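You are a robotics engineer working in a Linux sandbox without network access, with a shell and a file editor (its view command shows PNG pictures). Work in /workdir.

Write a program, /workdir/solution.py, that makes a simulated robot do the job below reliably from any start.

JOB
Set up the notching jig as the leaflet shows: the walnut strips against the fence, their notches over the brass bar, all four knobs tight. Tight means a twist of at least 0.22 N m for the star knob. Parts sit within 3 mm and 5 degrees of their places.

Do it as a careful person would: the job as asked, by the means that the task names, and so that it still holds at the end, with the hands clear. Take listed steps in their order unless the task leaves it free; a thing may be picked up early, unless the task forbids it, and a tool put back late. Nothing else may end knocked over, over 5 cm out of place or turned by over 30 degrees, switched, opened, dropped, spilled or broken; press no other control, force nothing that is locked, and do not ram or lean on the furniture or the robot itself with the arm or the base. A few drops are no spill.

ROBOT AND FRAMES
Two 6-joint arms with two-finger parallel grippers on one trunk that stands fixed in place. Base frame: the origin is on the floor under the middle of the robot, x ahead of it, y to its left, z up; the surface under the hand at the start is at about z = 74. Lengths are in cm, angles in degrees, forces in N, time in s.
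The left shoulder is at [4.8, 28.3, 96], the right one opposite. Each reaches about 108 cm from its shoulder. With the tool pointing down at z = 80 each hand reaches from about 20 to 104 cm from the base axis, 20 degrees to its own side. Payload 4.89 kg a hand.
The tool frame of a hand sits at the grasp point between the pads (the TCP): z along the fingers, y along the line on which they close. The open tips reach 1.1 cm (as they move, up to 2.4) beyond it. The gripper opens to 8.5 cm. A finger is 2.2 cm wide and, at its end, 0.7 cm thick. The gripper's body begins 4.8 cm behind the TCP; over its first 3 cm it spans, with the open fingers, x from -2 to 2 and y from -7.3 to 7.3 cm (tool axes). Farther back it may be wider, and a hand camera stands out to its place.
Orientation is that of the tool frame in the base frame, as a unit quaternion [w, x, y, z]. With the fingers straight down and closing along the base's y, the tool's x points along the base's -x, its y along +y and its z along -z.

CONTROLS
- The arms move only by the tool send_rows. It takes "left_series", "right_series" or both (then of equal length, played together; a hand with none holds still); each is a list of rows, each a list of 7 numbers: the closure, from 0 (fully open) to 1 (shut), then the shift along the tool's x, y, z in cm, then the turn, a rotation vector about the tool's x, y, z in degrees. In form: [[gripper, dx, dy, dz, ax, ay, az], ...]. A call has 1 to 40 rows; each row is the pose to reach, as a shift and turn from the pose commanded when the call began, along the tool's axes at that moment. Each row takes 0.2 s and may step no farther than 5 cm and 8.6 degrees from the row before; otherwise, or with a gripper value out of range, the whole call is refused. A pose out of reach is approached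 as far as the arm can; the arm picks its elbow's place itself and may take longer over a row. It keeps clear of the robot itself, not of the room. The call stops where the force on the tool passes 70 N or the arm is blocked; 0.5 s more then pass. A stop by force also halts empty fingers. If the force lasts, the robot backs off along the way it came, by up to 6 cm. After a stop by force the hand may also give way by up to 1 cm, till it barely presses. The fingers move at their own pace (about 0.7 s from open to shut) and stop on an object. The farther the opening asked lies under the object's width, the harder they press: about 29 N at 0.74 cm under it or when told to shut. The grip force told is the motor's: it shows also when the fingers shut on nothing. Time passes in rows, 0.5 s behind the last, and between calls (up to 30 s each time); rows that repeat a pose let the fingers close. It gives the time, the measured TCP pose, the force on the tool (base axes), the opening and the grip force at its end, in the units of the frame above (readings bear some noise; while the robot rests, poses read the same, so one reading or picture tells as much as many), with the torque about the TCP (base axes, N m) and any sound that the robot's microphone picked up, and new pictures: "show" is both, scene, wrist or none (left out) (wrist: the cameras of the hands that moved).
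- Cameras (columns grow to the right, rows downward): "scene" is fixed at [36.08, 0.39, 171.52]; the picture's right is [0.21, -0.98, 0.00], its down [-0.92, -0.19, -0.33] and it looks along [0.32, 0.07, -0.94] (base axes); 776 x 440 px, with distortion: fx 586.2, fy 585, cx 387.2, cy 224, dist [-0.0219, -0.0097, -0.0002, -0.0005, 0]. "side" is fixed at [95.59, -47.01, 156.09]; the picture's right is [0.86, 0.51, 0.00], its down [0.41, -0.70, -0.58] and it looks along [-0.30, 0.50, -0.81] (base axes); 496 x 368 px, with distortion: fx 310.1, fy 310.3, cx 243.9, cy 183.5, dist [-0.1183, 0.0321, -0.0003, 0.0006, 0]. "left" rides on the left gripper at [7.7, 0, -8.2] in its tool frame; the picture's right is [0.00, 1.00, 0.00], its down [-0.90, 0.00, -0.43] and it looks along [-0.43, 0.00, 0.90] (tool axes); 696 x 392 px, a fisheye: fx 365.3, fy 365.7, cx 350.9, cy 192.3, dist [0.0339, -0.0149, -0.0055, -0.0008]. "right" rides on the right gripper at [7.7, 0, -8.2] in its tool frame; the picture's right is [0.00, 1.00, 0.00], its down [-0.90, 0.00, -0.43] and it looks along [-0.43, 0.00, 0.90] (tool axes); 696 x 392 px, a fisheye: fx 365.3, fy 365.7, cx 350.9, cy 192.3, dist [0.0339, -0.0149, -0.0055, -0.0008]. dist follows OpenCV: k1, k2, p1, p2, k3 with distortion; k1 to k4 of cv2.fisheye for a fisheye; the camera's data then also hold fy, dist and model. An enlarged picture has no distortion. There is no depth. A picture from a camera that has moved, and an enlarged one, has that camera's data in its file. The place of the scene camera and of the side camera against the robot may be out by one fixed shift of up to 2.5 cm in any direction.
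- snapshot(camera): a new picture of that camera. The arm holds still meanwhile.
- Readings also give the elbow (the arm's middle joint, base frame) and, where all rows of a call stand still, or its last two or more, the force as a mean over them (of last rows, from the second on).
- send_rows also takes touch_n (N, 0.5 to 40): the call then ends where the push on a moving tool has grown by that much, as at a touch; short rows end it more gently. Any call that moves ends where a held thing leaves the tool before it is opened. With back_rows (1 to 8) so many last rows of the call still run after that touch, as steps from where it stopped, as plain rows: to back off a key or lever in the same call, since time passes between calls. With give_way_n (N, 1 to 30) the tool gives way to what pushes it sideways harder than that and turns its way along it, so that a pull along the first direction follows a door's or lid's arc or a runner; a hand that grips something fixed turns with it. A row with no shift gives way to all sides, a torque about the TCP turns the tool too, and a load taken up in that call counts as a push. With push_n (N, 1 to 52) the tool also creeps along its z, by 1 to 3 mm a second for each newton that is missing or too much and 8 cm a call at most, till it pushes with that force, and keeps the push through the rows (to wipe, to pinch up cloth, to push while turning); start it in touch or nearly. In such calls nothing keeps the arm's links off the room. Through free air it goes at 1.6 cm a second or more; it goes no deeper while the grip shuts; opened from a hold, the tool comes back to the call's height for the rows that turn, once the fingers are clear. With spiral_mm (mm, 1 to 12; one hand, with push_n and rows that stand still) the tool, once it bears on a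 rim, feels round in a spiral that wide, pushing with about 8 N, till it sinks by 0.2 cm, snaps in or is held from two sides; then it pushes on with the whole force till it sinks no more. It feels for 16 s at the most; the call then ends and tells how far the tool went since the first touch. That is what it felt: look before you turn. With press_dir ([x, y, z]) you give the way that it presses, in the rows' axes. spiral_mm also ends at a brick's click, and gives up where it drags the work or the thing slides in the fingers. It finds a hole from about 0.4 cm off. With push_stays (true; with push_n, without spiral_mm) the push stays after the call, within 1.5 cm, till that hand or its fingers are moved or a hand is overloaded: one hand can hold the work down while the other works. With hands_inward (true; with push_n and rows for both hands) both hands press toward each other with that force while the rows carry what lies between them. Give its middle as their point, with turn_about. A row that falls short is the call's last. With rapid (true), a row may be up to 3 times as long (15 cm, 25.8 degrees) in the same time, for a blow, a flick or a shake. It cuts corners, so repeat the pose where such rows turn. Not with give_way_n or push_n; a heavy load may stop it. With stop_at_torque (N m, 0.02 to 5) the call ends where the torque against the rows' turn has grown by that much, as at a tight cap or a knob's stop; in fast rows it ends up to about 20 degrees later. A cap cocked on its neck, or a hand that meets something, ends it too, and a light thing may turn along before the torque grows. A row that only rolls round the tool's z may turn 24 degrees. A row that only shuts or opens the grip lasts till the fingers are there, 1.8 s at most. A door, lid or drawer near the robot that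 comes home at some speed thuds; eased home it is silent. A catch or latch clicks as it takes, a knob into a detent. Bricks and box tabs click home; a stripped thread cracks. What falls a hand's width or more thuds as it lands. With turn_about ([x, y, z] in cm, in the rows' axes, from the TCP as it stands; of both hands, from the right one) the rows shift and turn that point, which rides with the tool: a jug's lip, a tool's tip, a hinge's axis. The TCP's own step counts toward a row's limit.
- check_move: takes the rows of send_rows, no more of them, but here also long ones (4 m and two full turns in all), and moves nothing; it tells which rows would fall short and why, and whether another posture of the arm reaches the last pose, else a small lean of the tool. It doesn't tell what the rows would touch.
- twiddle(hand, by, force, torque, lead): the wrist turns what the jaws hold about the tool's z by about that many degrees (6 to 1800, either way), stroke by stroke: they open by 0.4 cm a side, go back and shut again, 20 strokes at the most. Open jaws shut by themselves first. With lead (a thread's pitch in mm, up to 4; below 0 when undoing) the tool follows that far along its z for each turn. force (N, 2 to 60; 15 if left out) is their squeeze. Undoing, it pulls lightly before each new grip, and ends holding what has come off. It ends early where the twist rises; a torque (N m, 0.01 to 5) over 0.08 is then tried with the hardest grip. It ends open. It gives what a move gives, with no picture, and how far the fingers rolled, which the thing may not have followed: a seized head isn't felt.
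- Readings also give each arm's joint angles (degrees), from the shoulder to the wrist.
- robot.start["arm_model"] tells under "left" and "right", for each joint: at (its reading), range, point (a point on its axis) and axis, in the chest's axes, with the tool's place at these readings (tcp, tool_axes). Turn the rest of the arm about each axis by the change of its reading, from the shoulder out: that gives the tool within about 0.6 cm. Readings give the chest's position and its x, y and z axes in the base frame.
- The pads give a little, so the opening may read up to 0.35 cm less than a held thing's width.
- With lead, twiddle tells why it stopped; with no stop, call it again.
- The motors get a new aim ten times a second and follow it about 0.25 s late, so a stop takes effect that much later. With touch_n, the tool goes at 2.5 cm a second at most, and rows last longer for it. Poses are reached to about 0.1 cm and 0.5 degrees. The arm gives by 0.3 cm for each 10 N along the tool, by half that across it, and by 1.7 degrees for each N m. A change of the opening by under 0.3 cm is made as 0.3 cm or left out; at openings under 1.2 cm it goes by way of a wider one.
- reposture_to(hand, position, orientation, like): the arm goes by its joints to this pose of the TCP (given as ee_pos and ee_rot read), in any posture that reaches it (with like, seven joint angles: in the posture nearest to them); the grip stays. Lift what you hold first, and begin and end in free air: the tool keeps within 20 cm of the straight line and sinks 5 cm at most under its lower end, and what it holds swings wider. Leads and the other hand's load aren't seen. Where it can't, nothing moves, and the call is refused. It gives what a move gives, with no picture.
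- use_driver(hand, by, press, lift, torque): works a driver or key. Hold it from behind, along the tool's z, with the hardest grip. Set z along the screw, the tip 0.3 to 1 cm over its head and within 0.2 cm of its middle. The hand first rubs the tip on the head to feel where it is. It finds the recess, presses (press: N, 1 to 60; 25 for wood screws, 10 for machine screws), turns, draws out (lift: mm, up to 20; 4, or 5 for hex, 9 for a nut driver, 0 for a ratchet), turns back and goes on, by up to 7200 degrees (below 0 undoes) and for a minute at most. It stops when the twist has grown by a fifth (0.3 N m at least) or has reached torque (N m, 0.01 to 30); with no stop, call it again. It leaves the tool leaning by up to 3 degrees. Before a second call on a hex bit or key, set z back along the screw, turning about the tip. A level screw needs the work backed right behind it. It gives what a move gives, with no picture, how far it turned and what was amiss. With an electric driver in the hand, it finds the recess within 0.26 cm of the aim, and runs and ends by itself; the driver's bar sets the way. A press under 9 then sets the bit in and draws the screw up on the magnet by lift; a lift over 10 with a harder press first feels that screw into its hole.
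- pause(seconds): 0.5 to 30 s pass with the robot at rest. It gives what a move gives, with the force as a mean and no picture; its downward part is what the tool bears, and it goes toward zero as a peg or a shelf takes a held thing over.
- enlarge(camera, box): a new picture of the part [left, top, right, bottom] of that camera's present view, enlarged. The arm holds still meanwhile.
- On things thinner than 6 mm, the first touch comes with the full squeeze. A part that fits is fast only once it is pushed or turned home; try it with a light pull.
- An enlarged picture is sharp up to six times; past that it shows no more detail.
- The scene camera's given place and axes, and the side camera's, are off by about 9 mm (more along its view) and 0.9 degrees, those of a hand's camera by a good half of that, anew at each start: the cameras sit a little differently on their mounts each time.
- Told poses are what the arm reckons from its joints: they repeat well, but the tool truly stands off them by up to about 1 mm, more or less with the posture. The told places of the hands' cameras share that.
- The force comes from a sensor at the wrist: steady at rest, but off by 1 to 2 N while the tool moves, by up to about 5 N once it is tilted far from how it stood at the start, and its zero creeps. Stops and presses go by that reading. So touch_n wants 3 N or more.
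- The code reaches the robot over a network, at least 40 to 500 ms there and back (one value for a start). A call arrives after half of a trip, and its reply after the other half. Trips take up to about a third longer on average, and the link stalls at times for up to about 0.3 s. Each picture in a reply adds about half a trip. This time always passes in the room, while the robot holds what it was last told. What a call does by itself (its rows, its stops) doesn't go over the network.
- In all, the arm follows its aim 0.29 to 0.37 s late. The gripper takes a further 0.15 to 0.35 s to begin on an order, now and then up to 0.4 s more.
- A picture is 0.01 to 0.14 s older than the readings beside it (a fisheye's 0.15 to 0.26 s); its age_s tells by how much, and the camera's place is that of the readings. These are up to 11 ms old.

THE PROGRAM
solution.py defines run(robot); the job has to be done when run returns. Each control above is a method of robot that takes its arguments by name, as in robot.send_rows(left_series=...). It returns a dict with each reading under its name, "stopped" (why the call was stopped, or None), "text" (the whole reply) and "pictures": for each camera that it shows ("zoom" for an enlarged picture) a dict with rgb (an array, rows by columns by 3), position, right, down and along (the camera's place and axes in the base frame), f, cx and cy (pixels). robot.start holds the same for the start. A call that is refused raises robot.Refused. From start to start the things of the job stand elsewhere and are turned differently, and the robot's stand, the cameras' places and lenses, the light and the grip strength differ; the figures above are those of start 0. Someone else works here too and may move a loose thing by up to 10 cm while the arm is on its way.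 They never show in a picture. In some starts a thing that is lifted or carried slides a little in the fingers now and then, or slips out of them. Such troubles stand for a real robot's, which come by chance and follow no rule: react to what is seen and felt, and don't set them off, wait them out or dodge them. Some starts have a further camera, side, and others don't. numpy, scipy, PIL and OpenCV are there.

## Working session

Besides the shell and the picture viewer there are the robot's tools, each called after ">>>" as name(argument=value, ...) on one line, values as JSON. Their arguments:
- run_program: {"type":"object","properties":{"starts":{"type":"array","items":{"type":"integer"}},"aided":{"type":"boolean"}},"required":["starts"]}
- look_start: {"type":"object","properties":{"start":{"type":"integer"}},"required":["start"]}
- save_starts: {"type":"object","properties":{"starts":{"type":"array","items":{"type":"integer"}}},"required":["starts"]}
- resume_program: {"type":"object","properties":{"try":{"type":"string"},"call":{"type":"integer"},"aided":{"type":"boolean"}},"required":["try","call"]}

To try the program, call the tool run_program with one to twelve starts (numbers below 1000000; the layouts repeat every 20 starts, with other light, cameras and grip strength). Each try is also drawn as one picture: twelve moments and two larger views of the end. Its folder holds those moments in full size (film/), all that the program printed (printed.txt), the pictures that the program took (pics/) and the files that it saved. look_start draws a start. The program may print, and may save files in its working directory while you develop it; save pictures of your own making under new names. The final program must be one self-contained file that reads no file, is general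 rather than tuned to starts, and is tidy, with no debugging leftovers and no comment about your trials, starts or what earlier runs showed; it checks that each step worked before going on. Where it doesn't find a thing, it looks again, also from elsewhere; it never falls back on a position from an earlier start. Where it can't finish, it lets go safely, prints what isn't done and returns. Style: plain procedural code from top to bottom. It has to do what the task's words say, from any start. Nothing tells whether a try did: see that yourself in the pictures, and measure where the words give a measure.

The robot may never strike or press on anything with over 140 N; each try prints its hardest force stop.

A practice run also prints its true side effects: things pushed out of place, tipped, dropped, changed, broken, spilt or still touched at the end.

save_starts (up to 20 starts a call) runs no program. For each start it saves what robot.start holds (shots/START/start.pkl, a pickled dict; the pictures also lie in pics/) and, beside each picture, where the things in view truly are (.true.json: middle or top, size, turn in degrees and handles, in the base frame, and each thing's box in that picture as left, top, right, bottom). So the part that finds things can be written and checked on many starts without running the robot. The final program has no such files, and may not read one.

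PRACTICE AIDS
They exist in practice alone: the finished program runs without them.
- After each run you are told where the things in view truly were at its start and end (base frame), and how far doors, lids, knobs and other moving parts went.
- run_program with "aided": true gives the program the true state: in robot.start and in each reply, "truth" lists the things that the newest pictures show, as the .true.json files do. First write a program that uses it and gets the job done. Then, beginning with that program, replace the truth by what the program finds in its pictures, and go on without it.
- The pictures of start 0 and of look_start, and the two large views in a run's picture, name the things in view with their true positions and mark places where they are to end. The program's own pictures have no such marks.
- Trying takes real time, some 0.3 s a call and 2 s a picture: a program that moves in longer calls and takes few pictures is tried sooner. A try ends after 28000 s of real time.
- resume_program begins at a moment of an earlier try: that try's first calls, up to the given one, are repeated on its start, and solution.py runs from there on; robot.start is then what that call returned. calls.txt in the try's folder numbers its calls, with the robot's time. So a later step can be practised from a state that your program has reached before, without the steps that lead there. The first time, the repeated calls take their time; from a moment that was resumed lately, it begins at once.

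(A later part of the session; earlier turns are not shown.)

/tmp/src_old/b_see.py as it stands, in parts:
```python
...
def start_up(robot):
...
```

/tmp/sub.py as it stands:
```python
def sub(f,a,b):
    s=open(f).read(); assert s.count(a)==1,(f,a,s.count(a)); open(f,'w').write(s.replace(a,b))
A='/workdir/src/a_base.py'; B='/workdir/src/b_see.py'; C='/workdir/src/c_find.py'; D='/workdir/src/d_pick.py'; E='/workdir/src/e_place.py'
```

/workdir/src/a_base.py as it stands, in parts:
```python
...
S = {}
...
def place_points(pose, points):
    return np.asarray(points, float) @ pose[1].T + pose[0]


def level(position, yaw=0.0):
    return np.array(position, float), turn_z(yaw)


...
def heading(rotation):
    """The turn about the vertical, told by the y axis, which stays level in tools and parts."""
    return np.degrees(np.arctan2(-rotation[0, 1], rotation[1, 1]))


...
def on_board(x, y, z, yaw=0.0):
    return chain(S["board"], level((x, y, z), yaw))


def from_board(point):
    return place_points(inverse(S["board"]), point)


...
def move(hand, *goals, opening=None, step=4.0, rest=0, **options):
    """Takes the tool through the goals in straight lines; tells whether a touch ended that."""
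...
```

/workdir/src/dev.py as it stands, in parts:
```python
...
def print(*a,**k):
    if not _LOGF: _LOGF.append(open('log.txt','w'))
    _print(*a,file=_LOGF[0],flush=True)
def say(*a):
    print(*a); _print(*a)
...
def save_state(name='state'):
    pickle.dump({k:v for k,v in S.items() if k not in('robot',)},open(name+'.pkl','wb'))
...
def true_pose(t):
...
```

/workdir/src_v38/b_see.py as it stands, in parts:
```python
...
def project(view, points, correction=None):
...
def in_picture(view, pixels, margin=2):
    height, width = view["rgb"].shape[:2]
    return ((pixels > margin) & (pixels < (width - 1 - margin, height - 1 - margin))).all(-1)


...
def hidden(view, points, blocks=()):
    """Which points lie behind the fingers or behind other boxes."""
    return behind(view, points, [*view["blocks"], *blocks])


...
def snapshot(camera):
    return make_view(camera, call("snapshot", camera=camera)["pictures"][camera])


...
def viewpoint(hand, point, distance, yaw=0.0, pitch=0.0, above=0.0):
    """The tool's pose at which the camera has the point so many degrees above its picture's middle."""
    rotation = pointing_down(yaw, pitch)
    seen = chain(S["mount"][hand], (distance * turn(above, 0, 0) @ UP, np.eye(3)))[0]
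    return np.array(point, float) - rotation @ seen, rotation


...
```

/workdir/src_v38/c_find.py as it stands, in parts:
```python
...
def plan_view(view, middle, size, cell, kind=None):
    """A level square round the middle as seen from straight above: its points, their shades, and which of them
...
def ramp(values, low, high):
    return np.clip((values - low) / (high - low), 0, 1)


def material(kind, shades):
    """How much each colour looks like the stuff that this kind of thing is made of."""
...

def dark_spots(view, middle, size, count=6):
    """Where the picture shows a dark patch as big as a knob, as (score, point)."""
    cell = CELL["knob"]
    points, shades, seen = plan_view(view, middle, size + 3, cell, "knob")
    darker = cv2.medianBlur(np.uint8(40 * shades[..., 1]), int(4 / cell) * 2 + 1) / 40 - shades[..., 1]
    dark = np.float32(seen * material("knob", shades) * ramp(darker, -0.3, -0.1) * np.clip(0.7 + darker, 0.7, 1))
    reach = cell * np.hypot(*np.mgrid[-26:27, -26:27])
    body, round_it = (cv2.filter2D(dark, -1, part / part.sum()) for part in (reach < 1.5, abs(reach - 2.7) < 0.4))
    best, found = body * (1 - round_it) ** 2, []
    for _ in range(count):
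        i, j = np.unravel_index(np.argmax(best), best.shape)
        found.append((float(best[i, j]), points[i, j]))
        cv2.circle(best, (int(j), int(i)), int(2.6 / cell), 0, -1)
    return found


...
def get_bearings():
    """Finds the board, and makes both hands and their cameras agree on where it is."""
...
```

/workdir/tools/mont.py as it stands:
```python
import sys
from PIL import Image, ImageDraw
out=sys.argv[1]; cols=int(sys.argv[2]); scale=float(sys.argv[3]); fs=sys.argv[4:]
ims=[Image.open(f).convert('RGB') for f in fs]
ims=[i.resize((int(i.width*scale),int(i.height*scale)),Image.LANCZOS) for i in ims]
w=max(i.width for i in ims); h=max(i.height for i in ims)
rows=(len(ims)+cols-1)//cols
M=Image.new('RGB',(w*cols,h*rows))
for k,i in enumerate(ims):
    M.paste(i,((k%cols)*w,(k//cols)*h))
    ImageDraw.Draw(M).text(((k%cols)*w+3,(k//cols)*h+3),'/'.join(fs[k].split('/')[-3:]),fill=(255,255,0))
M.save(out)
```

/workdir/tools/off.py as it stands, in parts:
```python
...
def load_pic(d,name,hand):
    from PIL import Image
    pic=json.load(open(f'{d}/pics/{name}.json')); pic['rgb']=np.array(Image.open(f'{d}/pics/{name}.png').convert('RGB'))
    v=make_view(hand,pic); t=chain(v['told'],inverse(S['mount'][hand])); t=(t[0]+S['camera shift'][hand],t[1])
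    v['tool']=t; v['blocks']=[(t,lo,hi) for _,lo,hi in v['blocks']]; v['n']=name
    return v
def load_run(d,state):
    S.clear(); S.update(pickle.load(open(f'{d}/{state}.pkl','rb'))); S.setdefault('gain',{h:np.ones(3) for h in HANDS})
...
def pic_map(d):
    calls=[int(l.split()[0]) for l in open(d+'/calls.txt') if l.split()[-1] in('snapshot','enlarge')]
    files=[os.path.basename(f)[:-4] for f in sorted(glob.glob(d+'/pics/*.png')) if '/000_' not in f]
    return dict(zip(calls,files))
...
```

```bash
cd /workdir && cat > /tmp/lay.py <<'E'
import sys
sys.path.insert(0,'/workdir/tools')
from off import *
for s in range(20):
    seen={}
    for f in glob.glob(f'/workdir/shots/{s}/pics/*.true.json'):
        for t in json.load(open(f))['things']: seen[(t['name'],tuple(t['centre']))]=t
    T=list(seen.values())
    if not T: print(s,'none'); continue
    S['board']=[true_pose(t)[1] for t in T if 'notching board' in t['name']][0]
    L=[t for t in T if 'leaflet' in t['name']]
    print(s,'board',S['board'][0][:2],round(heading(S['board'][1])),'leaf',[(from_board(np.array(t['centre']))[:2],t['yaw']+90-round(heading(S['board'][1])),t['size'],t['tilt']) for t in L])
    r=lambda t:np.hypot(t['centre'][0]-4.8,abs(t['centre'][1])-28.3)
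    print('    knobs',[(tuple(np.round(from_board(np.array(t['centre']))[:2]).astype(int).tolist()),round(r(t))) for t in T if 'knob' in t['name']], 'arms',[(tuple(np.round(from_board(np.array(t['centre']))[:2]).astype(int).tolist()),round(r(t))) for t in T if 'hold-down' in t['name']])
E
python3 /tmp/lay.py; python3 -c "
import json
for t in json.load(open('/workdir/shots/17/pics/000_scene.true.json'))['things']: print(t)" | cut -c1-250 | grep -i -v -E "strip|knob"
```

```text
0 board [69.5  2.9] 0 leaf []
    knobs [((14, -26), 79), ((2, -25), 67), ((8, -19), 73), ((16, -34), 81)] arms [((-8, -27), 57), ((-22, -13), 47)]
1 board [65.5  7.8] 0 leaf [(array([22.7, 11.2]), 2.0, [42.0, 19.3, 26.5], 0)]
    knobs [((-2, -22), 61), ((6, -33), 67), ((10, -22), 73), ((24, -25), 86)] arms [((-17, -19), 47), ((-15, -29), 46)]
2 board [ 65.5 -12.2] 0 leaf []
    knobs [((3, -26), 64), ((1, -33), 64), ((7, -20), 68), ((17, -28), 79)] arms [((-8, -29), 54), ((-17, -25), 45)]
3 board [ 75.5 -12.2] 0 leaf []
    knobs [((-1, -23), 70), ((0, -32), 72), ((6, -21), 77), ((11, -30), 83)] arms [((-13, -23), 58), ((-22, -27), 50)]
4 board [65.5 -2.2] 0 leaf []
    knobs [((-1, -26), 60), ((6, -33), 67), ((10, -24), 71), ((23, -29), 84)] arms [((-18, -28), 43), ((-15, -18), 46)]
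5 board [75.5 -7.2] 0 leaf []
    knobs [((0, -20), 70), ((0, -32), 72), ((9, -24), 80), ((6, -30), 77)] arms [((-7, -26), 64), ((-17, -22), 54)]
6 board [70.5 -7.2] 0 leaf []
    knobs [((-4, -24), 62), ((-1, -32), 66), ((12, -24), 77), ((20, -33), 86)] arms [((-22, -6), 47), ((3, -22), 69)]
7 board [65.5 -2.2] 0 leaf [(array([23.1,  5.6]), 4.0, [42.0, 19.3, 26.5], 0)]
    knobs [((0, -20), 61), ((-2, -29), 58), ((4, -28), 65), ((15, -31), 75)] arms [((-20, -33), 42), ((-13, -22), 48)]
8 board [75.5 -7.2] 0 leaf []
    knobs [((3, -22), 73), ((1, -30), 73), ((16, -23), 87), ((20, -33), 92)] arms [((-21, -24), 50), ((-8, -31), 64)]
9 board [65.5 -2.2] 0 leaf []
    knobs [((2, -21), 63), ((1, -31), 62), ((8, -22), 69), ((16, -27), 76)] arms [((7, -31), 68), ((-7, -20), 54)]
10 board [ 70.5 -12.2] 0 leaf [(array([24. ,  5.1]), 3.0, [42.0, 19.3, 26.5], 0)]
    knobs [((-1, -22), 65), ((7, -32), 75), ((7, -25), 73), ((22, -26), 88)] arms [((-17, -22), 49), ((-17, -28), 50)]
11 board [70.5 -2.2] 0 leaf []
    knobs [((-1, -22), 65), ((3, -35), 70), ((14, -24), 80), ((25, -27), 91)] arms [((-17, -24), 49), ((-16, -32), 50)]
12 board [65.5  2.8] 0 leaf []
    knobs [((1, -26), 62), ((-2, -36), 59), ((10, -24), 71), ((24, -25), 85)] arms [((-21, -6), 47), ((12, -36), 73)]
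13 board [ 75.5 -12.2] 0 leaf []
    knobs [((-2, -20), 68), ((-1, -32), 71), ((9, -22), 80), ((16, -30), 88)] arms [((-21, -5), 51), ((0, -27), 72)]
14 board [67.1 -0.2] -5 leaf [(array([21.55,  6.1 ]), 3.0, [42.0, 19.3, 26.5], 0)]
    knobs [((0, -23), 61), ((1, -36), 60), ((7, -22), 68), ((25, -22), 85)] arms [((-14, -24), 47), ((-15, -39), 45)]
15 board [75.5 -7.2] 0 leaf []
    knobs [((3, -23), 74), ((3, -32), 75), ((11, -22), 82), ((21, -27), 92)] arms [((-6, -31), 66), ((-19, -29), 53)]
16 board [ 65.8 -10.3] -12 leaf []
    knobs [((4, -22), 61), ((12, -30), 68), ((13, -19), 70), ((22, -28), 78)] arms [((-5, -26), 51), ((-2, -39), 54)]
17 board [69.1 -4.7] 45 leaf [(array([22.2 ,  8.63]), -3.0, [42.0, 19.3, 26.5], 0)]
    knobs [((-1, -22), 79), ((14, -25), 93), ((7, -23), 87), ((21, -22), 97)] arms [((-21, -26), 68), ((-6, -35), 85)]
18 board [70.5 -2.2] 0 leaf []
    knobs [((1, -20), 67), ((-5, -34), 61), ((8, -20), 74), ((5, -28), 71)] arms [((-24, -8), 46), ((-17, -30), 48)]
19 board [70.5 -2.2] 0 leaf []
    knobs [((2, -21), 68), ((6, -29), 72), ((12, -15), 78), ((18, -29), 83)] arms [((-20, -28), 46), ((-8, -31), 58)]
{'name': 'notching board', 'centre': [69.1, -4.7, 77.3], 'size': [31.0, 16.0, 6.6], 'yaw': -45.0, 'tilt': 0, 'foot_top_z': [74.0, 80.6], 'box': [345, 188, 478, 328]}
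{'name': 'pine fence', 'centre': [54.5, -14.1, 75.6], 'size': [30.0, 4.2, 3.2], 'yaw': -49.0, 'tilt': 0, 'foot_top_z': [74.0, 77.2], 'box': [319, 152, 416, 252]}
{'name': 'brass index bar', 'centre': [35.9, -3.7, 74.8], 'size': [0.6, 6.0, 1.7], 'yaw': 30.0, 'tilt': 0, 'foot_top_z': [74.0, 75.7], 'box': [392, 122, 412, 139]}
{'name': 'hold-down arm', 'centre': [72.3, -37.6, 74.8], 'size': [2.4, 9.4, 3.2], 'yaw': 89.0, 'tilt': 14, 'foot_top_z': [72.1, 77.4], 'box': [269, 263, 283, 305]}
{'name': 'hold-down arm', 'centre': [89.2, -33.9, 74.8], 'size': [2.4, 9.4, 3.2], 'yaw': -166.0, 'tilt': 14, 'foot_top_z': [72.1, 77.4], 'box': [275, 341, 318, 365]}
{'name': 'leaflet', 'centre': [78.7, 17.1, 87.3], 'size': [42.0, 19.3, 26.5], 'yaw': -48.0, 'tilt': 0, 'foot_top_z': [74.0, 100.5], 'box': [419, 198, 620, 383]}
```

```bash
cd /workdir && python3 tools/mont.py /tmp/m.jpg 2 1.0 shots/17/pics/000_scene.png shots/12/pics/000_scene.png shots/17/pics/000_right.png shots/14/pics/000_scene.png; grep -h -o "leaflet middle[^;]*" runs/*/printed.txt | head -3; grep -h "TRUE leaf" runs/*/log.txt | head -3
```

```text
(no output)
```

View /tmp/m.jpg

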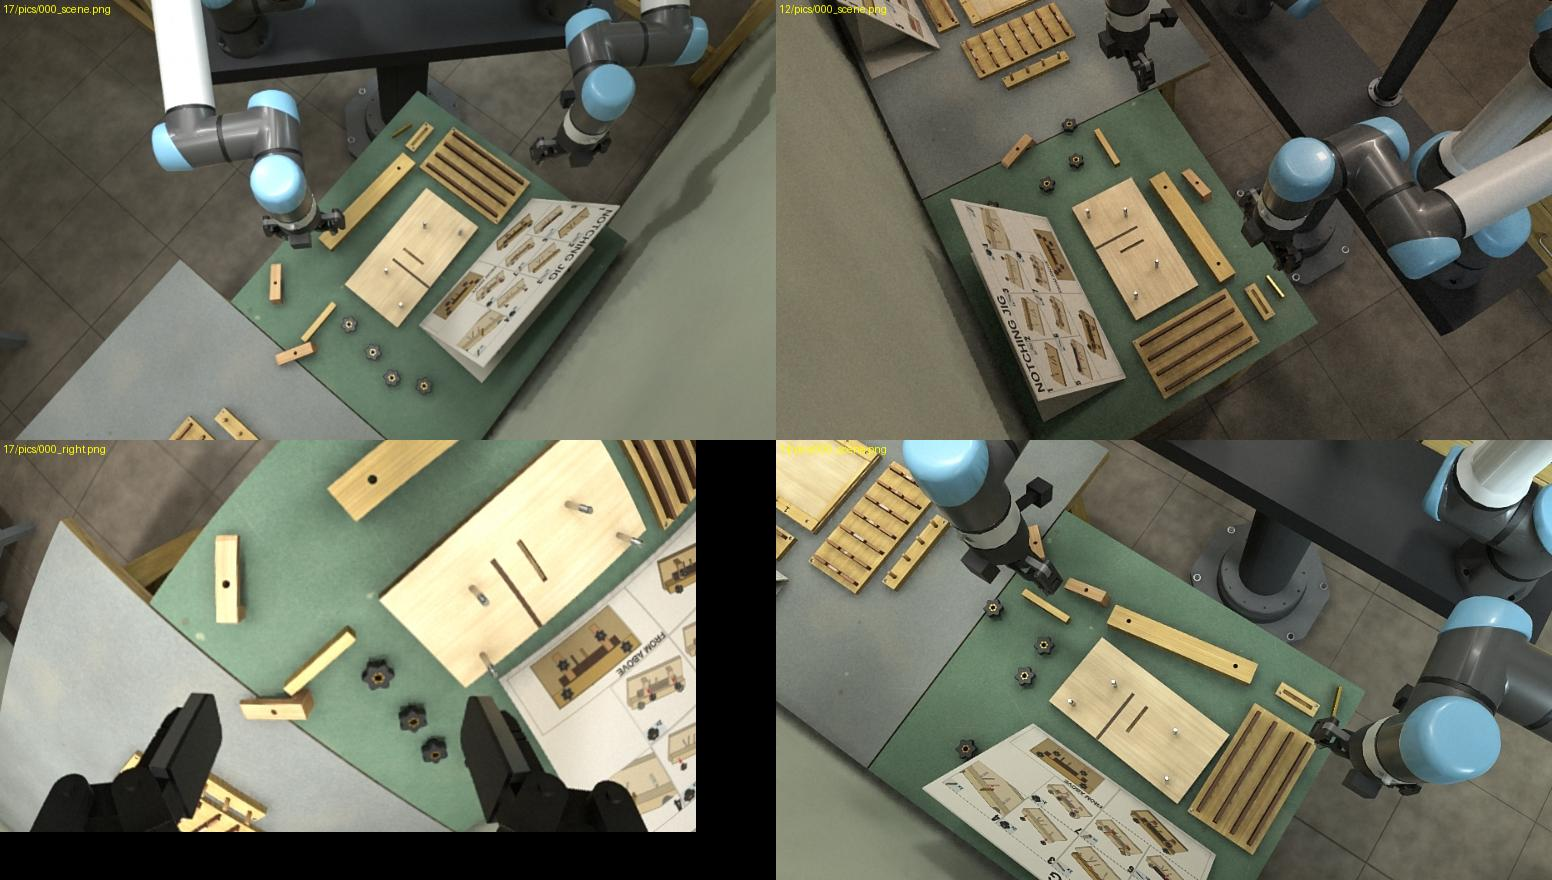

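```bash
cd /workdir && cat > /tmp/k12.py <<'E'
import sys
sys.path.insert(0,'/workdir/tools')
from off import *
d='/workdir/runs/039_start12'
load_run(d,'state11'); pm=pic_map(d)
print(S['seen']['knob'], S['gain'])
p=np.array([63.7,-33.2,75.35]); ims=[]
for n in sorted(pm):
    if not (pm[n].endswith('right') and (n<50 or 443<n<560)): continue
    v=load_pic(d,pm[n],'right')
    px=project(v,p)
    if not in_picture(v,px,30) or hidden(v,p): continue
    f=dark_spots(v,p,6,3)
    pts,sh,seen=plan_view(v,p,6,0.12,'knob')
    c=np.exp(sh)-15
    print(n,pm[n],[(round(s,2),np.round(q-p,1)[:2]) for s,q in f][:2],c[50,40],c[50,20],c[50,80])
    ims.append(np.hstack([np.uint8(np.clip(c,0,255)),np.dstack([np.uint8(255*material('knob',sh))]*3)]))
cv2.imwrite('/tmp/m.jpg',cv2.resize(np.vstack([np.hstack(ims[i:i+3]) for i in range(0,len(ims)//3*3,3)]),None,fx=2,fy=2)[...,::-1])
E
python3 /tmp/k12.py
```

```text
[(0.5, array([ 63.81, -33.43,  75.38])), (0.5386312007904053, array([59.47, 40.06, 75.38]))] {'scene': array([1., 1., 1.]), 'right': array([1.  , 1.  , 1.01]), 'left': array([1.04, 1.  , 0.98]), 'side': array([1., 1., 1.])}
41 052_right [(0.72, array([3.7, 8.9])), (0.54, array([-1.2,  0.2]))] [82.26 72.5  55.03] [147.18 150.84 143.8 ] [ 93.97 114.25  93.51]
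45 058_right [(0.51, array([-0. , -0.6])), (0.35, array([ 8.9, -1.2]))] [107.48 103.16  91.17] [139.33 140.76 133.82] [103.37 124.37 104.  ]
47 061_right [(0.7, array([3.7, 8.9])), (0.52, array([ 0.2, -0.6]))] [94.47 80.72 54.51] [148.66 152.21 144.74] [ 85.73 105.55  85.68]
475 411_right [(0.6, array([ 0.4, -0.6])), (0.49, array([ 8.9, -5.6]))] [72.95 67.76 57.86] [150.69 154.   147.43] [103.08 127.83 104.11]
493 438_right [(0.41, array([3.2, 8.9])), (0.31, array([ 0.4, -0.1]))] [73.9  72.7  71.57] [117.12 119.23 112.43] [ 98.46 117.53  95.92]
515 505_right [(0.35, array([ 0.1, -0.4])), (0.3, array([ 2.5, -1.2]))] [81.38 81.02 78.68] [123.22 126.1  118.46] [105.46 126.05 104.12]
522 513_right [(0.52, array([ 0.2, -0.4])), (0.4, array([8.6, 8.9]))] [85.92 75.77 55.87] [153.22 155.9  149.88] [ 92.42 112.74  91.9 ]
527 517_right [(0.36, array([-0.4, -0.4])), (0.3, array([ 2.2, -0.8]))] [95.86 91.54 83.26] [124.92 127.38 119.02] [ 93.06 112.75  93.97]
529 519_right [(0.3, array([ 0.4, -0.4])), (0.28, array([ 2.8, -1.2]))] [76.2  73.6  72.67] [121.05 122.7  115.64] [ 98.19 116.97  96.74]
540 531_right [(0.47, array([ 0.1, -0.8])), (0.3, array([-2.3, -0. ]))] [30.28 19.66  4.63] [135.97 137.62 131.01] [70.67 85.71 70.09]
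544 535_right [(0.6, array([-1.2, -1. ])), (0.43, array([1.1, 0.1]))] [52.49 52.95 51.5 ] [148.02 151.24 145.29] [116.05 142.74 117.08]
546 538_right [(0.37, array([ 0.2, -0.4])), (0.23, array([ 5.4, -5.3]))] [79.99 78.34 77.35] [118.3  121.11 114.6 ] [ 98.69 117.88  96.54]
550 542_right [(0.45, array([ 0.4, -0.5])), (0.27, array([ 1.7, -2.6]))] [72.52 72.53 70.61] [127.16 128.62 120.73] [105.36 126.81 103.18]
```

View /tmp/m.jpg

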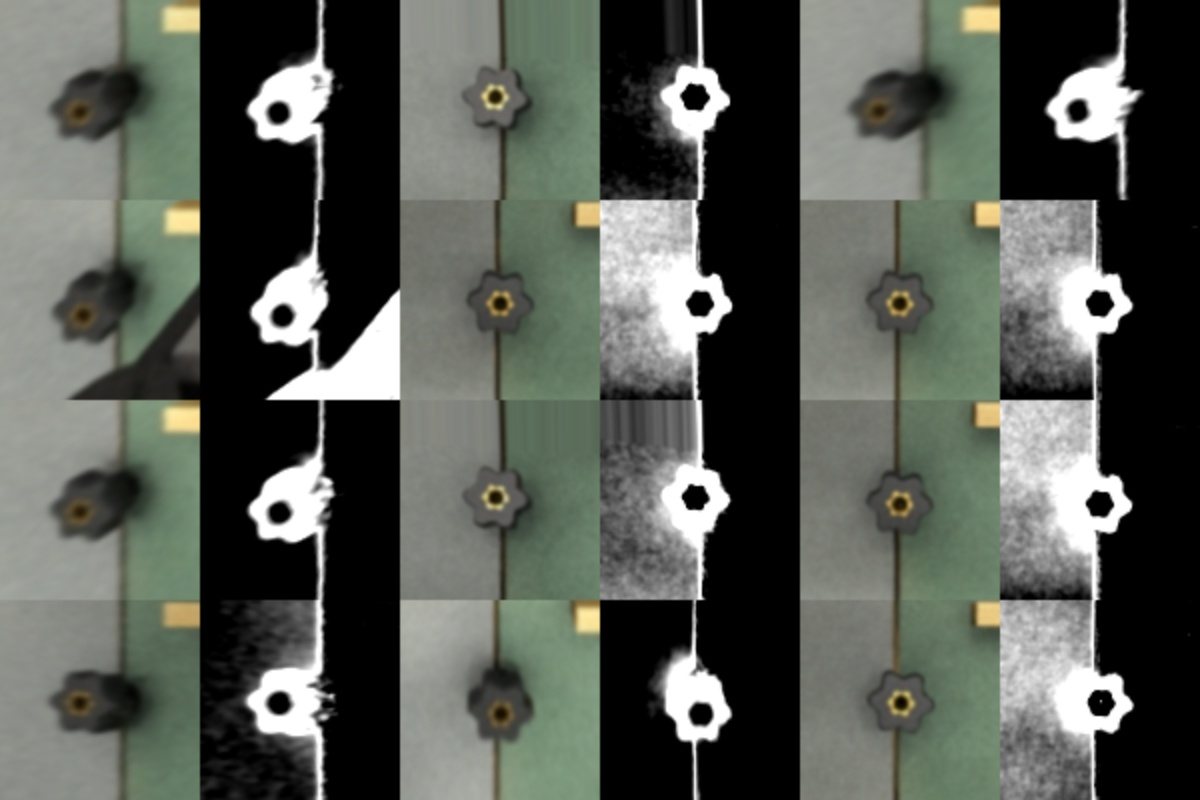

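```bash
cd /workdir && cat > /tmp/e4.py <<'E'
exec(open('/tmp/sub.py').read())
import glob
f=[f for f in (B,C) if 'def dark_spots' in open(f).read()][0]
sub(f,'''    dark = np.float32(seen * material("knob", shades) * ramp(darker, -0.3, -0.1) * np.clip(0.7 + darker, 0.7, 1))
    reach = cell * np.hypot(*np.mgrid[-26:27, -26:27])
    body, round_it = (cv2.filter2D(dark, -1, part / part.sum()) for part in (reach < 1.5, abs(reach - 2.7) < 0.4))
    best, found = body * (1 - round_it) ** 2, []
''','''    stuff = seen * material("knob", shades) * np.clip(0.7 + darker, 0.7, 1)
    reach = cell * np.hypot(*np.mgrid[-26:27, -26:27])
    best, found = 0, []
    for contrast in (ramp(darker, -0.3, -0.1), ramp(darker, 0.05, 0.2)):
        body, round_it = (cv2.filter2D(np.float32(stuff * contrast), -1, part / part.sum())
                          for part in (reach < 1.5, abs(reach - 2.7) < 0.4))
        best = np.maximum(best, body * (1 - round_it) ** 2)
''')
sub(f,'''"""Where the picture shows a dark patch as big as a knob, as (score, point)."""''','''"""Where the picture shows a patch as big as a knob that is greyer or darker than its surroundings,
    as (score, point)."""''')
E
python3 /tmp/e4.py; python3 /tmp/k12.py | cut -c1-90; python3 - <<'E'
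import pickle,numpy as np
np.set_printoptions(precision=2,suppress=True)
st=pickle.load(open('/workdir/shots/17/start.pkl','rb'))
print(st.keys()); m=st['arm_model']['right']
for k,v in m.items():
    if isinstance(v,list) and isinstance(v[0],dict):
        for j in v: print(j)
    else: print(k,v)
print(st['chest position'] if 'chest position' in st else [k for k in st if 'chest' in k])
E
```

```text
[(0.5, array([ 63.81, -33.43,  75.38])), (0.5386312007904053, array([59.47, 40.06, 75.38])
41 052_right [(0.72, array([3.7, 8.9])), (0.55, array([ 0.2, -0.7]))] [82.26 72.5  55.03] 
45 058_right [(0.51, array([-0. , -0.6])), (0.35, array([ 8.9, -1.2]))] [107.48 103.16  91
47 061_right [(0.7, array([3.7, 8.9])), (0.57, array([ 0.2, -0.6]))] [94.47 80.72 54.51] [
475 411_right [(0.63, array([ 0.1, -0.6])), (0.49, array([ 8.9, -5.6]))] [72.95 67.76 57.8
493 438_right [(0.65, array([ 0.2, -0.2])), (0.41, array([3.2, 8.9]))] [73.9  72.7  71.57]
515 505_right [(0.65, array([ 0.1, -0.2])), (0.31, array([ 2.4, -1.3]))] [81.38 81.02 78.6
522 513_right [(0.56, array([ 0.1, -0.4])), (0.4, array([8.6, 8.9]))] [85.92 75.77 55.87] 
527 517_right [(0.48, array([ 0.1, -0.6])), (0.28, array([-2.3, -1.4]))] [95.86 91.54 83.2
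529 519_right [(0.63, array([ 0.1, -0.4])), (0.28, array([ 2.5, -1.2]))] [76.2  73.6  72.6
540 531_right [(0.66, array([ 0.1, -0.7])), (0.29, array([-2.3,  0.1]))] [30.28 19.66  4.6
544 535_right [(0.62, array([-0. , -0.5])), (0.28, array([-2.3, -1.6]))] [52.49 52.95 51.5
546 538_right [(0.65, array([ 0.1, -0.4])), (0.23, array([ 5.4, -5.3]))] [79.99 78.34 77.3
550 542_right [(0.65, array([ 0.2, -0.4])), (0.3, array([ 1.6, -2.5]))] [72.52 72.53 70.61
dict_keys(['stopped', 'text', 'clock', 'left_ee_pos', 'left_ee_rot', 'left_contact_force', 'left_torque', 'left_finger_gap', 'left_finger_force', 'left_joint angles', 'left_elbow', 'right_ee_pos', 'right_ee_rot', 'right_contact_force', 'right_torque', 'right_finger_gap', 'right_finger_force', 'right_joint angles', 'right_elbow', 'chest position', 'chest axes', 'pictures', 'arm_model'])
at [3.37, 20.64, 0.0, 80.88, 101.53, 90.0, 3.35]
range [[-170.0, 170.0], [-95.0, 112.0], [0.0, 0.0], [2.0, 164.0], [-66.0, 273.0], [-170.0, 170.0], [-175.0, 175.0]]
point [[6.0, -42.0, 0.0], [5.19, -28.22, 0.0], [5.19, -28.22, 0.0], [20.91, -40.42, 39.77], [59.26, -38.17, 31.95], [58.51, -25.49, 31.95], [68.5, -24.9, 21.95]]
axis [[0.0, 0.0, 1.0], [-0.0587, 0.9983, 0.0], [0.0, 0.0, 0.0], [-0.0587, 0.9983, 0.0], [0.0587, -0.9983, 0.0], [-0.9983, -0.0587, -0.0003], [0.0003, 0.0, -1.0]]
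slides [False, False, False, False, False, False, False]
tcp [68.5, -24.9, 7.75]
tool_axes [[-1.0, -0.0003, -0.0003], [-0.0003, 1.0, 0.0], [0.0003, 0.0, -1.0]]
[0.0, -0.01, 96.01]
```

```bash
cd /workdir && cat > src/exp.py <<'E'
def run(robot):
    start_up(robot)
    get_bearings()
    views=[]
    for x,dist,pitch in ((12,42,10),):
        point=on_board(x,5,0)[0]
        move('left',viewpoint('left',point,dist,heading(S['board'][1]),pitch),rest=2)
        views.append(snapshot('left'))
    S['views']=views
    S['leaf']=[t for t in (S.get('truth') or [])+robot.start['truth'] if 'leaflet' in t['name']]
    for c in robot.start['pictures']:
        snapshot(c); S['leaf']+=[t for t in S['truth'] if 'leaflet' in t['name']]
    save_state('leaf')
    say([ (t['centre'],t['yaw']) for t in S['leaf']][:1])
E
sh mk.sh; grep -n "^def \|^# ---" src/a_base.py src/b_see.py src/c_find.py | awk -F: '{printf "%s:%s ", $1,$3} END{print ""}' | sed 's/src\///g; s/([^)]*)//g; s/def //g' | cut -c1-2500
```

```text
a_base.py:# ---------------------------------------------------------------- geometry a_base.py:turn a_base.py:turn_z a_base.py:turn_vector a_base.py:wrap a_base.py:unit a_base.py:chain a_base.py:inverse a_base.py:place_points a_base.py:level a_base.py:raised a_base.py:heading a_base.py:lean a_base.py:roll_of a_base.py:pointing_down a_base.py:on_board a_base.py:from_board a_base.py:over_board a_base.py:# ---------------------------------------------------------------- moving a_base.py:call a_base.py:tool a_base.py:gap a_base.py:twist a_base.py:tip_depth a_base.py:wrist_middle a_base.py:wrist_yaw a_base.py:rows_to a_base.py:closure a_base.py:send a_base.py:move a_base.py:nudge a_base.py:set_fingers a_base.py:press a_base.py:rolling a_base.py:travel a_base.py:feel_way a_base.py:venture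 a_base.py:away_from_leaflet a_base.py:park a_base.py:hand_for b_see.py:# ---------------------------------------------------------------- cameras b_see.py:make_view b_see.py:finger_blocks b_see.py:camera_pose b_see.py:project b_see.py:in_picture b_see.py:inside b_see.py:behind b_see.py:hidden) b_see.py:colours_at) b_see.py:pixel_size b_see.py:snapshot b_see.py:close_up b_see.py:viewpoint b_see.py:# ---------------------------------------------------------------- shapes b_see.py:edge b_see.py:outline b_see.py:rectangle b_see.py:round_points b_see.py:ring b_see.py:drum b_see.py:prism b_see.py:block b_see.py:middle_of b_see.py:bottom_of b_see.py:blocks_of b_see.py:grid_in b_see.py:blocks_like b_see.py:placed_blocks b_see.py:in_jig b_see.py:# ---------------------------------------------------------------- fitting shapes to pictures b_see.py:visible_samples b_see.py:find_edges b_see.py:fit_numbers) b_see.py:fit, blocks=, axes=None) b_see.py:best_fit c_find.py:# ---------------------------------------------------------------- searching pictures c_find.py:shows_placed c_find.py:plan_view c_find.py:edge_maps c_find.py:ramp c_find.py:material c_find.py:spine_of c_find.py:search) c_find.py:dark_spots c_find.py:looks_like) c_find.py:# ---------------------------------------------------------------- finding the board c_find.py:board_in c_find.py:find_board c_find.py:balance_colours c_find.py:views_of_board c_find.py:calibrate c_find.py:get_bearings c_find.py:set_board c_find.py:look_at_board) c_find.py:# ---------------------------------------------------------------- finding loose parts c_find.py:overview c_find.py:rest_turn c_find.py:may_lie_at c_find.py:candidates c_find.py:survey c_f
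```

>>> run_program(starts=[1,7,10,14,16,17,19,12], aided=true)

```text
start 1: the program ran to its end; ended at 62 s after 40 calls; force stops 0; side effects: none; picture: runs/041_start1/film.png
truly, at the start (base frame, cm): notching board middle [65.5, 7.8, 77.3], turned -90.0 degrees; pine fence middle [50.5, 8.8, 75.6], turned -93.0 degrees; brass index bar middle [43.5, 23.1, 74.8], turned 155.0 degrees; walnut strip middle [64.5, 39.2, 75.7], turned 0.0 degrees; walnut strip middle [64.5, 35.6, 75.7], turned 0.0 degrees; walnut strip middle [64.5, 32.0, 75.7], turned 0.0 degrees; walnut strip middle [64.5, 28.4, 75.7], turned 0.0 degrees; hold-down arm middle [48.7, -11.5, 74.8], turned -76.0 degrees; hold-down arm middle [50.6, -20.9, 74.8], turned -95.0 degrees; star knob middle [64.0, -14.6, 75.2], turned -99.0 degrees; star knob middle [71.6, -25.5, 75.2], turned -60.0 degrees; star knob middle [76.0, -13.7, 75.2], turned -15.0 degrees; star knob middle [89.7, -17.1, 75.2], turned 173.0 degrees; leaflet middle [88.2, 19.0, 87.3], turned -88.0 degrees
truly, at the end (base frame, cm): notching board middle [65.5, 7.8, 77.3], turned -90.0 degrees; pine fence middle [50.5, 8.8, 75.6], turned -93.0 degrees; brass index bar middle [43.5, 23.1, 74.8], turned 155.0 degrees; walnut strip middle [64.5, 39.2, 75.7], turned 0.0 degrees; walnut strip middle [64.5, 35.6, 75.7], turned 0.0 degrees; walnut strip middle [64.5, 32.0, 75.7], turned 0.0 degrees; walnut strip middle [64.5, 28.4, 75.7], turned 0.0 degrees; hold-down arm middle [48.7, -11.5, 74.8], turned -76.0 degrees; hold-down arm middle [50.6, -20.9, 74.8], turned -95.0 degrees; star knob middle [64.0, -14.6, 75.2], turned -99.0 degrees; star knob middle [71.6, -25.5, 75.2], turned -60.0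 degrees; star knob middle [76.0, -13.7, 75.2], turned -15.0 degrees; star knob middle [89.7, -17.1, 75.2], turned 173.0 degrees; corner peg middle [56.7, -48.0, 76.2], turned -90.0 degrees; leaflet middle [88.2, 19.0, 87.3], turned -88.0 degrees; corner peg middle [61.2, -48.0, 76.2], turned -90.0 degrees
[([88.2, 19.0, 87.3], -88.0)]

start 7: the program ran to its end; ended at 58 s after 40 calls; force stops 0; side effects: none; picture: runs/041_start7/film.png
truly, at the start (base frame, cm): notching board middle [65.5, -2.2, 77.3], turned -90.0 degrees; pine fence middle [48.2, -1.6, 75.6], turned -81.0 degrees; brass index bar middle [47.5, 23.3, 75.5], turned 0.0 degrees; walnut strip middle [64.5, 29.2, 75.7], turned 0.0 degrees; walnut strip middle [64.5, 25.6, 75.7], turned 0.0 degrees; walnut strip middle [64.5, 22.0, 75.7], turned 0.0 degrees; walnut strip middle [64.5, 18.4, 75.7], turned 0.0 degrees; hold-down arm middle [46.0, -35.3, 74.8], turned -2.0 degrees; hold-down arm middle [52.8, -24.2, 74.8], turned -114.0 degrees; star knob middle [65.1, -22.4, 75.2], turned 156.0 degrees; star knob middle [63.2, -31.6, 75.2], turned -115.0 degrees; star knob middle [70.0, -29.9, 75.2], turned -135.0 degrees; star knob middle [80.1, -32.7, 75.2], turned 119.0 degrees; leaflet middle [88.6, 3.4, 87.3], turned -86.0 degrees; corner peg middle [56.7, -58.0, 76.2], turned -90.0 degrees
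truly, at the end (base frame, cm): notching board middle [65.5, -2.2, 77.3], turned -90.0 degrees; pine fence middle [48.2, -1.6, 75.6], turned -81.0 degrees; brass index bar middle [47.5, 23.3, 75.5], turned 0.0 degrees; walnut strip middle [64.5, 29.2, 75.7], turned 0.0 degrees; walnut strip middle [64.5, 25.6, 75.7], turned 0.0 degrees; walnut strip middle [64.5, 22.0, 75.7], turned 0.0 degrees; walnut strip middle [64.5, 18.4, 75.7], turned 0.0 degrees; hold-down arm middle [46.0, -35.3, 74.8], turned -2.0 degrees; hold-down arm middle [52.8, -24.2, 74.8], turned -114.0 degrees; star knob middle [65.1, -22.4, 75.2], turned 156.0 degrees; star knob middle [63.2, -31.6, 75.2], turned -115.0 degrees; star knob middle [70.0, -29.9, 75.2], turned -135.0 degrees; star knob middle [80.1, -32.7, 75.2], turned 119.0 degrees; leaflet middle [88.6, 3.4, 87.3], turned -86.0 degrees; corner peg middle [56.7, -58.0, 76.2], turned -90.0 degrees; corner peg middle [61.2, -58.0, 76.2], turned -90.0 degrees
[([88.6, 3.4, 87.3], -86.0)]

start 10: the program ran to its end; ended at 61 s after 40 calls; force stops 0; side effects: none; picture: runs/041_start10/film.png
truly, at the start (base frame, cm): notching board middle [70.5, -12.2, 77.3], turned -90.0 degrees; pine fence middle [52.1, -15.5, 75.6], turned -84.0 degrees; brass index bar middle [47.6, 6.5, 74.8], turned -164.0 degrees; walnut strip middle [69.5, 19.2, 75.7], turned 0.0 degrees; walnut strip middle [69.5, 15.6, 75.7], turned 0.0 degrees; walnut strip middle [69.5, 12.0, 75.7], turned 0.0 degrees; walnut strip middle [69.5, 8.4, 75.7], turned 0.0 degrees; hold-down arm middle [53.5, -33.9, 74.8], turned -87.0 degrees; hold-down arm middle [53.5, -40.5, 74.8], turned -99.0 degrees; star knob middle [69.1, -33.7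, 75.2], turned 44.0 degrees; star knob middle [77.8, -44.0, 75.2], turned 161.0 degrees; star knob middle [77.1, -37.4, 75.2], turned -45.0 degrees; star knob middle [92.7, -38.4, 75.2], turned -147.0 degrees; corner peg middle [61.7, -68.0, 76.2], turned -90.0 degrees; leaflet middle [94.5, -7.1, 87.3], turned -87.0 degrees; corner peg middle [66.2, -68.0, 76.2], turned -90.0 degrees
truly, at the end (base frame, cm): notching board middle [70.5, -12.2, 77.3], turned -90.0 degrees; pine fence middle [52.1, -15.5, 75.6], turned -84.0 degrees; brass index bar middle [47.6, 6.5, 74.8], turned -164.0 degrees; walnut strip middle [69.5, 19.2, 75.7], turned 0.0 degrees; walnut strip middle [69.5, 15.6, 75.7], turned 0.0 degrees; walnut strip middle [69.5, 12.0, 75.7], turned 0.0 degrees; walnut strip middle [69.5, 8.4, 75.7], turned 0.0 degrees; hold-down arm middle [53.5, -33.9, 74.8], turned -87.0 degrees; hold-down arm middle [53.5, -40.5, 74.8], turned -99.0 degrees; star knob middle [69.1, -33.7, 75.2], turned 44.0 degrees; star knob middle [77.8, -44.0, 75.2], turned 161.0 degrees; star knob middle [77.1, -37.4, 75.2], turned -45.0 degrees; star knob middle [92.7, -38.4, 75.2], turned -147.0 degrees; leaflet middle [94.5, -7.1, 87.3], turned -87.0 degrees; corner peg middle [61.7, -68.0, 76.2], turned -90.0 degrees; corner peg middle [66.2, -68.0, 76.2], turned -90.0 degrees
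[([94.5, -7.1, 87.3], -87.0)]

start 14: the program ran to its end; ended at 66 s after 40 calls; force stops 0; side effects: none; picture: runs/041_start14/film.png
truly, at the start (base frame, cm): notching board middle [67.1, -0.2, 77.3], turned -95.0 degrees; pine fence middle [50.7, -1.1, 75.6], turned -81.0 degrees; brass index bar middle [43.8, 29.8, 74.8], turned 106.0 degrees; walnut strip middle [64.5, 29.2, 75.7], turned 0.0 degrees; walnut strip middle [64.5, 25.6, 75.7], turned 0.0 degrees; walnut strip middle [64.5, 22.0, 75.7], turned 0.0 degrees; walnut strip middle [64.5, 18.4, 75.7], turned 0.0 degrees; hold-down arm middle [51.5, -23.2, 74.8], turned -174.0 degrees; hold-down arm middle [48.7, -37.8, 74.8], turned 139.0 degrees; star knob middle [65.4, -23.5, 75.2], turned 157.0 degrees; star knob middle [64.6, -36.6, 75.2], turned -140.0 degrees; star knob middle [72.4, -23.0, 75.2], turned -80.0 degrees; star knob middle [89.7, -23.9, 75.2], turned -25.0 degrees; leaflet middle [89.1, 4.0, 87.3], turned -92.0 degrees
truly, at the end (base frame, cm): notching board middle [67.1, -0.2, 77.3], turned -95.0 degrees; pine fence middle [50.7, -1.1, 75.6], turned -81.0 degrees; brass index bar middle [43.8, 29.8, 74.8], turned 106.0 degrees; walnut strip middle [64.5, 29.2, 75.7], turned 0.0 degrees; walnut strip middle [64.5, 25.6, 75.7], turned 0.0 degrees; walnut strip middle [64.5, 22.0, 75.7], turned 0.0 degrees; walnut strip middle [64.5, 18.4, 75.7], turned 0.0 degrees; hold-down arm middle [51.5, -23.2, 74.8], turned -174.0 degrees; hold-down arm middle [48.7, -37.8, 74.8], turned 139.0 degrees; star knob middle [65.4, -23.5, 75.2], turned 157.0 degrees; star knob middle [64.6, -36.6, 75.2], turned -140.0 degrees; star knob middle [72.4, -23.0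, 75.2], turned -80.0 degrees; star knob middle [89.7, -23.9, 75.2], turned -25.0 degrees; leaflet middle [89.1, 4.0, 87.3], turned -92.0 degrees; corner peg middle [56.7, -58.0, 76.2], turned -90.0 degrees; corner peg middle [61.2, -58.0, 76.2], turned -90.0 degrees
[([89.1, 4.0, 87.3], -92.0)]

start 16: the program ran to its end; ended at 76 s after 40 calls; force stops 0; side effects: none; picture: runs/041_start16/film.png
truly, at the start (base frame, cm): notching board middle [65.8, -10.3, 77.3], turned -102.0 degrees; pine fence middle [46.6, -14.3, 75.6], turned -80.0 degrees; brass index bar middle [46.6, 5.2, 74.8], turned 28.0 degrees; walnut strip middle [64.5, 19.2, 75.7], turned 0.0 degrees; walnut strip middle [64.5, 15.6, 75.7], turned 0.0 degrees; walnut strip middle [64.5, 12.0, 75.7], turned 0.0 degrees; walnut strip middle [64.5, 8.4, 75.7], turned 0.0 degrees; hold-down arm middle [55.5, -35.2, 75.6], turned -90.0 degrees; hold-down arm middle [55.4, -47.5, 74.8], turned 54.0 degrees; star knob middle [65.4, -32.7, 75.2], turned -144.0 degrees; star knob middle [71.3, -41.8, 75.2], turned 105.0 degrees; star knob middle [74.3, -31.6, 75.2], turned 98.0 degrees; star knob middle [81.7, -42.8, 75.2], turned 139.0 degrees; corner peg middle [65.7, -68.0, 76.2], turned -90.0 degrees; corner peg middle [61.2, -68.0, 76.2], turned -90.0 degrees; corner peg middle [70.2, -68.0, 76.2], turned -90.0 degrees
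truly, at the end (base frame, cm): notching board middle [65.8, -10.3, 77.3], turned -102.0 degrees; pine fence middle [46.6, -14.3, 75.6], turned -80.0 degrees; brass index bar middle [46.6, 5.2, 74.8], turned 28.0 degrees; walnut strip middle [64.5, 19.2, 75.7], turned 0.0 degrees; walnut strip middle [64.5, 15.6, 75.7], turned 0.0 degrees; walnut strip middle [64.5, 12.0, 75.7], turned 0.0 degrees; walnut strip middle [64.5, 8.4, 75.7], turned 0.0 degrees; hold-down arm middle [55.5, -35.2, 75.6], turned -90.0 degrees; hold-down arm middle [55.4, -47.5, 74.8], turned 54.0 degrees; star knob middle [65.4, -32.7, 75.2], turned -144.0 degrees; star knob middle [71.3, -41.8, 75.2], turned 105.0 degrees; star knob middle [74.3, -31.6, 75.2], turned 98.0 degrees; star knob middle [81.7, -42.8, 75.2], turned 139.0 degrees; leaflet middle [91.5, -14.9, 87.3], turned -89.0 degrees; corner peg middle [56.7, -68.0, 76.2], turned -90.0 degrees; corner peg middle [61.2, -68.0, 76.2], turned -90.0 degrees
[([91.5, -14.9, 87.3], -89.0)]

start 17: the program ran to its end; ended at 62 s after 40 calls; force stops 0; side effects: none; picture: runs/041_start17/film.png
truly, at the start (base frame, cm): notching board middle [69.1, -4.7, 77.3], turned -45.0 degrees; pine fence middle [54.5, -14.1, 75.6], turned -49.0 degrees; brass index bar middle [35.9, -3.7, 74.8], turned 30.0 degrees; walnut strip middle [46.2, 16.8, 75.7], turned 45.0 degrees; walnut strip middle [48.7, 14.2, 75.7], turned 45.0 degrees; walnut strip middle [51.3, 11.7, 75.7], turned 45.0 degrees; walnut strip middle [53.8, 9.1, 75.7], turned 45.0 degrees; hold-down arm middle [72.3, -37.6, 74.8], turned 89.0 degrees; hold-down arm middle [89.2, -33.9, 74.8], turned -166.0 degrees; star knob middle [83.9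, -21.0, 75.2], turned -52.0 degrees; star knob middle [96.8, -12.4, 75.2], turned 165.0 degrees; star knob middle [90.7, -16.1, 75.2], turned 42.0 degrees; star knob middle [99.2, -5.3, 75.2], turned 132.0 degrees; leaflet middle [78.7, 17.1, 87.3], turned -48.0 degrees
truly, at the end (base frame, cm): notching board middle [69.1, -4.7, 77.3], turned -45.0 degrees; pine fence middle [54.5, -14.1, 75.6], turned -49.0 degrees; brass index bar middle [35.9, -3.7, 74.8], turned 30.0 degrees; walnut strip middle [46.2, 16.8, 75.7], turned 45.0 degrees; walnut strip middle [48.7, 14.2, 75.7], turned 45.0 degrees; walnut strip middle [51.3, 11.7, 75.7], turned 45.0 degrees; walnut strip middle [53.8, 9.1, 75.7], turned 45.0 degrees; hold-down arm middle [72.3, -37.6, 74.8], turned 89.0 degrees; hold-down arm middle [89.2, -33.9, 74.8], turned -166.0 degrees; star knob middle [83.9, -21.0, 75.2], turned -52.0 degrees; star knob middle [96.8, -12.4, 75.2], turned 165.0 degrees; star knob middle [90.7, -16.1, 75.2], turned 42.0 degrees; star knob middle [99.2, -5.3, 75.2], turned 132.0 degrees; leaflet middle [78.7, 17.1, 87.3], turned -48.0 degrees
[([78.7, 17.1, 87.3], -48.0)]

start 19: the program ran to its end; ended at 61 s after 40 calls; force stops 0; side effects: none; picture: runs/041_start19/film.png
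truly, at the start (base frame, cm): notching board middle [70.5, -2.2, 77.3], turned -90.0 degrees; pine fence middle [55.9, -2.4, 75.6], turned 88.0 degrees; brass index bar middle [48.0, 21.0, 74.8], turned -92.0 degrees; walnut strip middle [69.5, 29.2, 75.7], turned 0.0 degrees; walnut strip middle [69.5, 25.6, 75.7], turned 0.0 degrees; walnut strip middle [69.5, 22.0, 75.7], turned 0.0 degrees; walnut strip middle [69.5, 18.4, 75.7], turned 0.0 degrees; hold-down arm middle [50.4, -30.3, 74.8], turned -25.0 degrees; hold-down arm middle [62.8, -33.3, 75.6], turned 71.0 degrees; star knob middle [72.3, -23.0, 75.2], turned 167.0 degrees; star knob middle [76.9, -31.1, 75.2], turned 176.0 degrees; star knob middle [82.3, -17.4, 75.2], turned -178.0 degrees; star knob middle [88.1, -31.2, 75.2], turned -25.0 degrees; corner peg middle [61.7, -58.0, 76.2], turned -90.0 degrees; corner peg middle [66.2, -58.0, 76.2], turned -90.0 degrees
truly, at the end (base frame, cm): notching board middle [70.5, -2.2, 77.3], turned -90.0 degrees; pine fence middle [55.9, -2.4, 75.6], turned 88.0 degrees; brass index bar middle [48.0, 21.0, 74.8], turned -92.0 degrees; walnut strip middle [69.5, 29.2, 75.7], turned 0.0 degrees; walnut strip middle [69.5, 25.6, 75.7], turned 0.0 degrees; walnut strip middle [69.5, 22.0, 75.7], turned 0.0 degrees; walnut strip middle [69.5, 18.4, 75.7], turned 0.0 degrees; hold-down arm middle [50.4, -30.3, 74.8], turned -25.0 degrees; hold-down arm middle [62.8, -33.3, 75.6], turned 71.0 degrees; star knob middle [72.3, -23.0, 75.2], turned 167.0 degrees; star knob middle [76.9, -31.1, 75.2], turned 176.0 degrees; star knob middle [82.3, -17.4, 75.2], turned -178.0 degrees; star knob middle [88.1, -31.2, 75.2], turned -25.0 degrees; leaflet middle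 [95.9, -2.9, 87.3], turned -89.0 degrees; corner peg middle [61.7, -58.0, 76.2], turned -90.0 degrees; corner peg middle [66.2, -58.0, 76.2], turned -90.0 degrees
[([95.9, -2.9, 87.3], -89.0)]

start 12: the program ran to its end; ended at 68 s after 40 calls; force stops 0; side effects: none; picture: runs/041_start12/film.png
truly, at the start (base frame, cm): notching board middle [65.5, 2.8, 77.3], turned -90.0 degrees; pine fence middle [51.6, 5.4, 75.6], turned -88.0 degrees; brass index bar middle [42.6, 27.2, 74.8], turned 4.0 degrees; walnut strip middle [64.5, 34.2, 75.7], turned 0.0 degrees; walnut strip middle [64.5, 30.6, 75.7], turned 0.0 degrees; walnut strip middle [64.5, 27.0, 75.7], turned 0.0 degrees; walnut strip middle [64.5, 23.4, 75.7], turned 0.0 degrees; hold-down arm middle [44.6, -3.5, 74.8], turned -177.0 degrees; hold-down arm middle [78.0, -33.0, 74.8], turned -71.0 degrees; star knob middle [66.8, -23.4, 75.2], turned -81.0 degrees; star knob middle [63.7, -33.2, 75.2], turned -6.0 degrees; star knob middle [75.8, -21.1, 75.2], turned -97.0 degrees; star knob middle [89.9, -22.0, 75.2], turned -131.0 degrees
truly, at the end (base frame, cm): notching board middle [65.5, 2.8, 77.3], turned -90.0 degrees; pine fence middle [51.6, 5.4, 75.6], turned -88.0 degrees; brass index bar middle [42.6, 27.2, 74.8], turned 4.0 degrees; walnut strip middle [64.5, 34.2, 75.7], turned 0.0 degrees; walnut strip middle [64.5, 30.6, 75.7], turned 0.0 degrees; walnut strip middle [64.5, 27.0, 75.7], turned 0.0 degrees; walnut strip middle [64.5, 23.4, 75.7], turned 0.0 degrees; hold-down arm middle [44.6, -3.5, 74.8], turned -177.0 degrees; hold-down arm middle [78.0, -33.0, 74.8], turned -71.0 degrees; star knob middle [66.8, -23.4, 75.2], turned -81.0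 degrees; star knob middle [63.7, -33.2, 75.2], turned -6.0 degrees; star knob middle [75.8, -21.1, 75.2], turned -97.0 degrees; star knob middle [89.9, -22.0, 75.2], turned -131.0 degrees; corner peg middle [56.7, -53.0, 76.2], turned -90.0 degrees; leaflet middle [90.1, 6.5, 87.3], turned -92.0 degrees; corner peg middle [61.2, -53.0, 76.2], turned -90.0 degrees
[([90.1, 6.5, 87.3], -92.0)]
```

```bash
cd /workdir && cat > /tmp/lf.py <<'E'
import sys
sys.path.insert(0,'/workdir/tools')
from off import *
ims=[]
for s in (1,7,10,14,16,17,19,12):
    load_run(f'/workdir/runs/041_start{s}','leaf'); v=S['views'][0]; t=S['leaf'][0]
    L=level((t['centre'][0],t['centre'][1],74),t['yaw']+90); im=v['rgb'].copy()
    for a,b,c in (((-9.65,-21,0),(-9.65,21,0),(255,0,0)),((-9.65,-21,0),(3.8,-21,26.5),(0,255,0)),((-9.65,21,0),(3.8,21,26.5),(0,255,0)),((3.8,-21,26.5),(3.8,21,26.5),(0,0,255)),((9.65,-40,0),(9.65,40,0),(255,255,0))):
        for q in project(v,place_points(L,np.linspace(a,b,25))): cv2.circle(im,tuple(int(k) for k in q),1,c,-1)
    ims.append(im)
cv2.imwrite('/tmp/m.jpg',np.vstack([np.hstack(ims[i:i+2]) for i in range(0,8,2)])[...,::-1])
E
python3 /tmp/lf.py
```

```text
(no output)
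```

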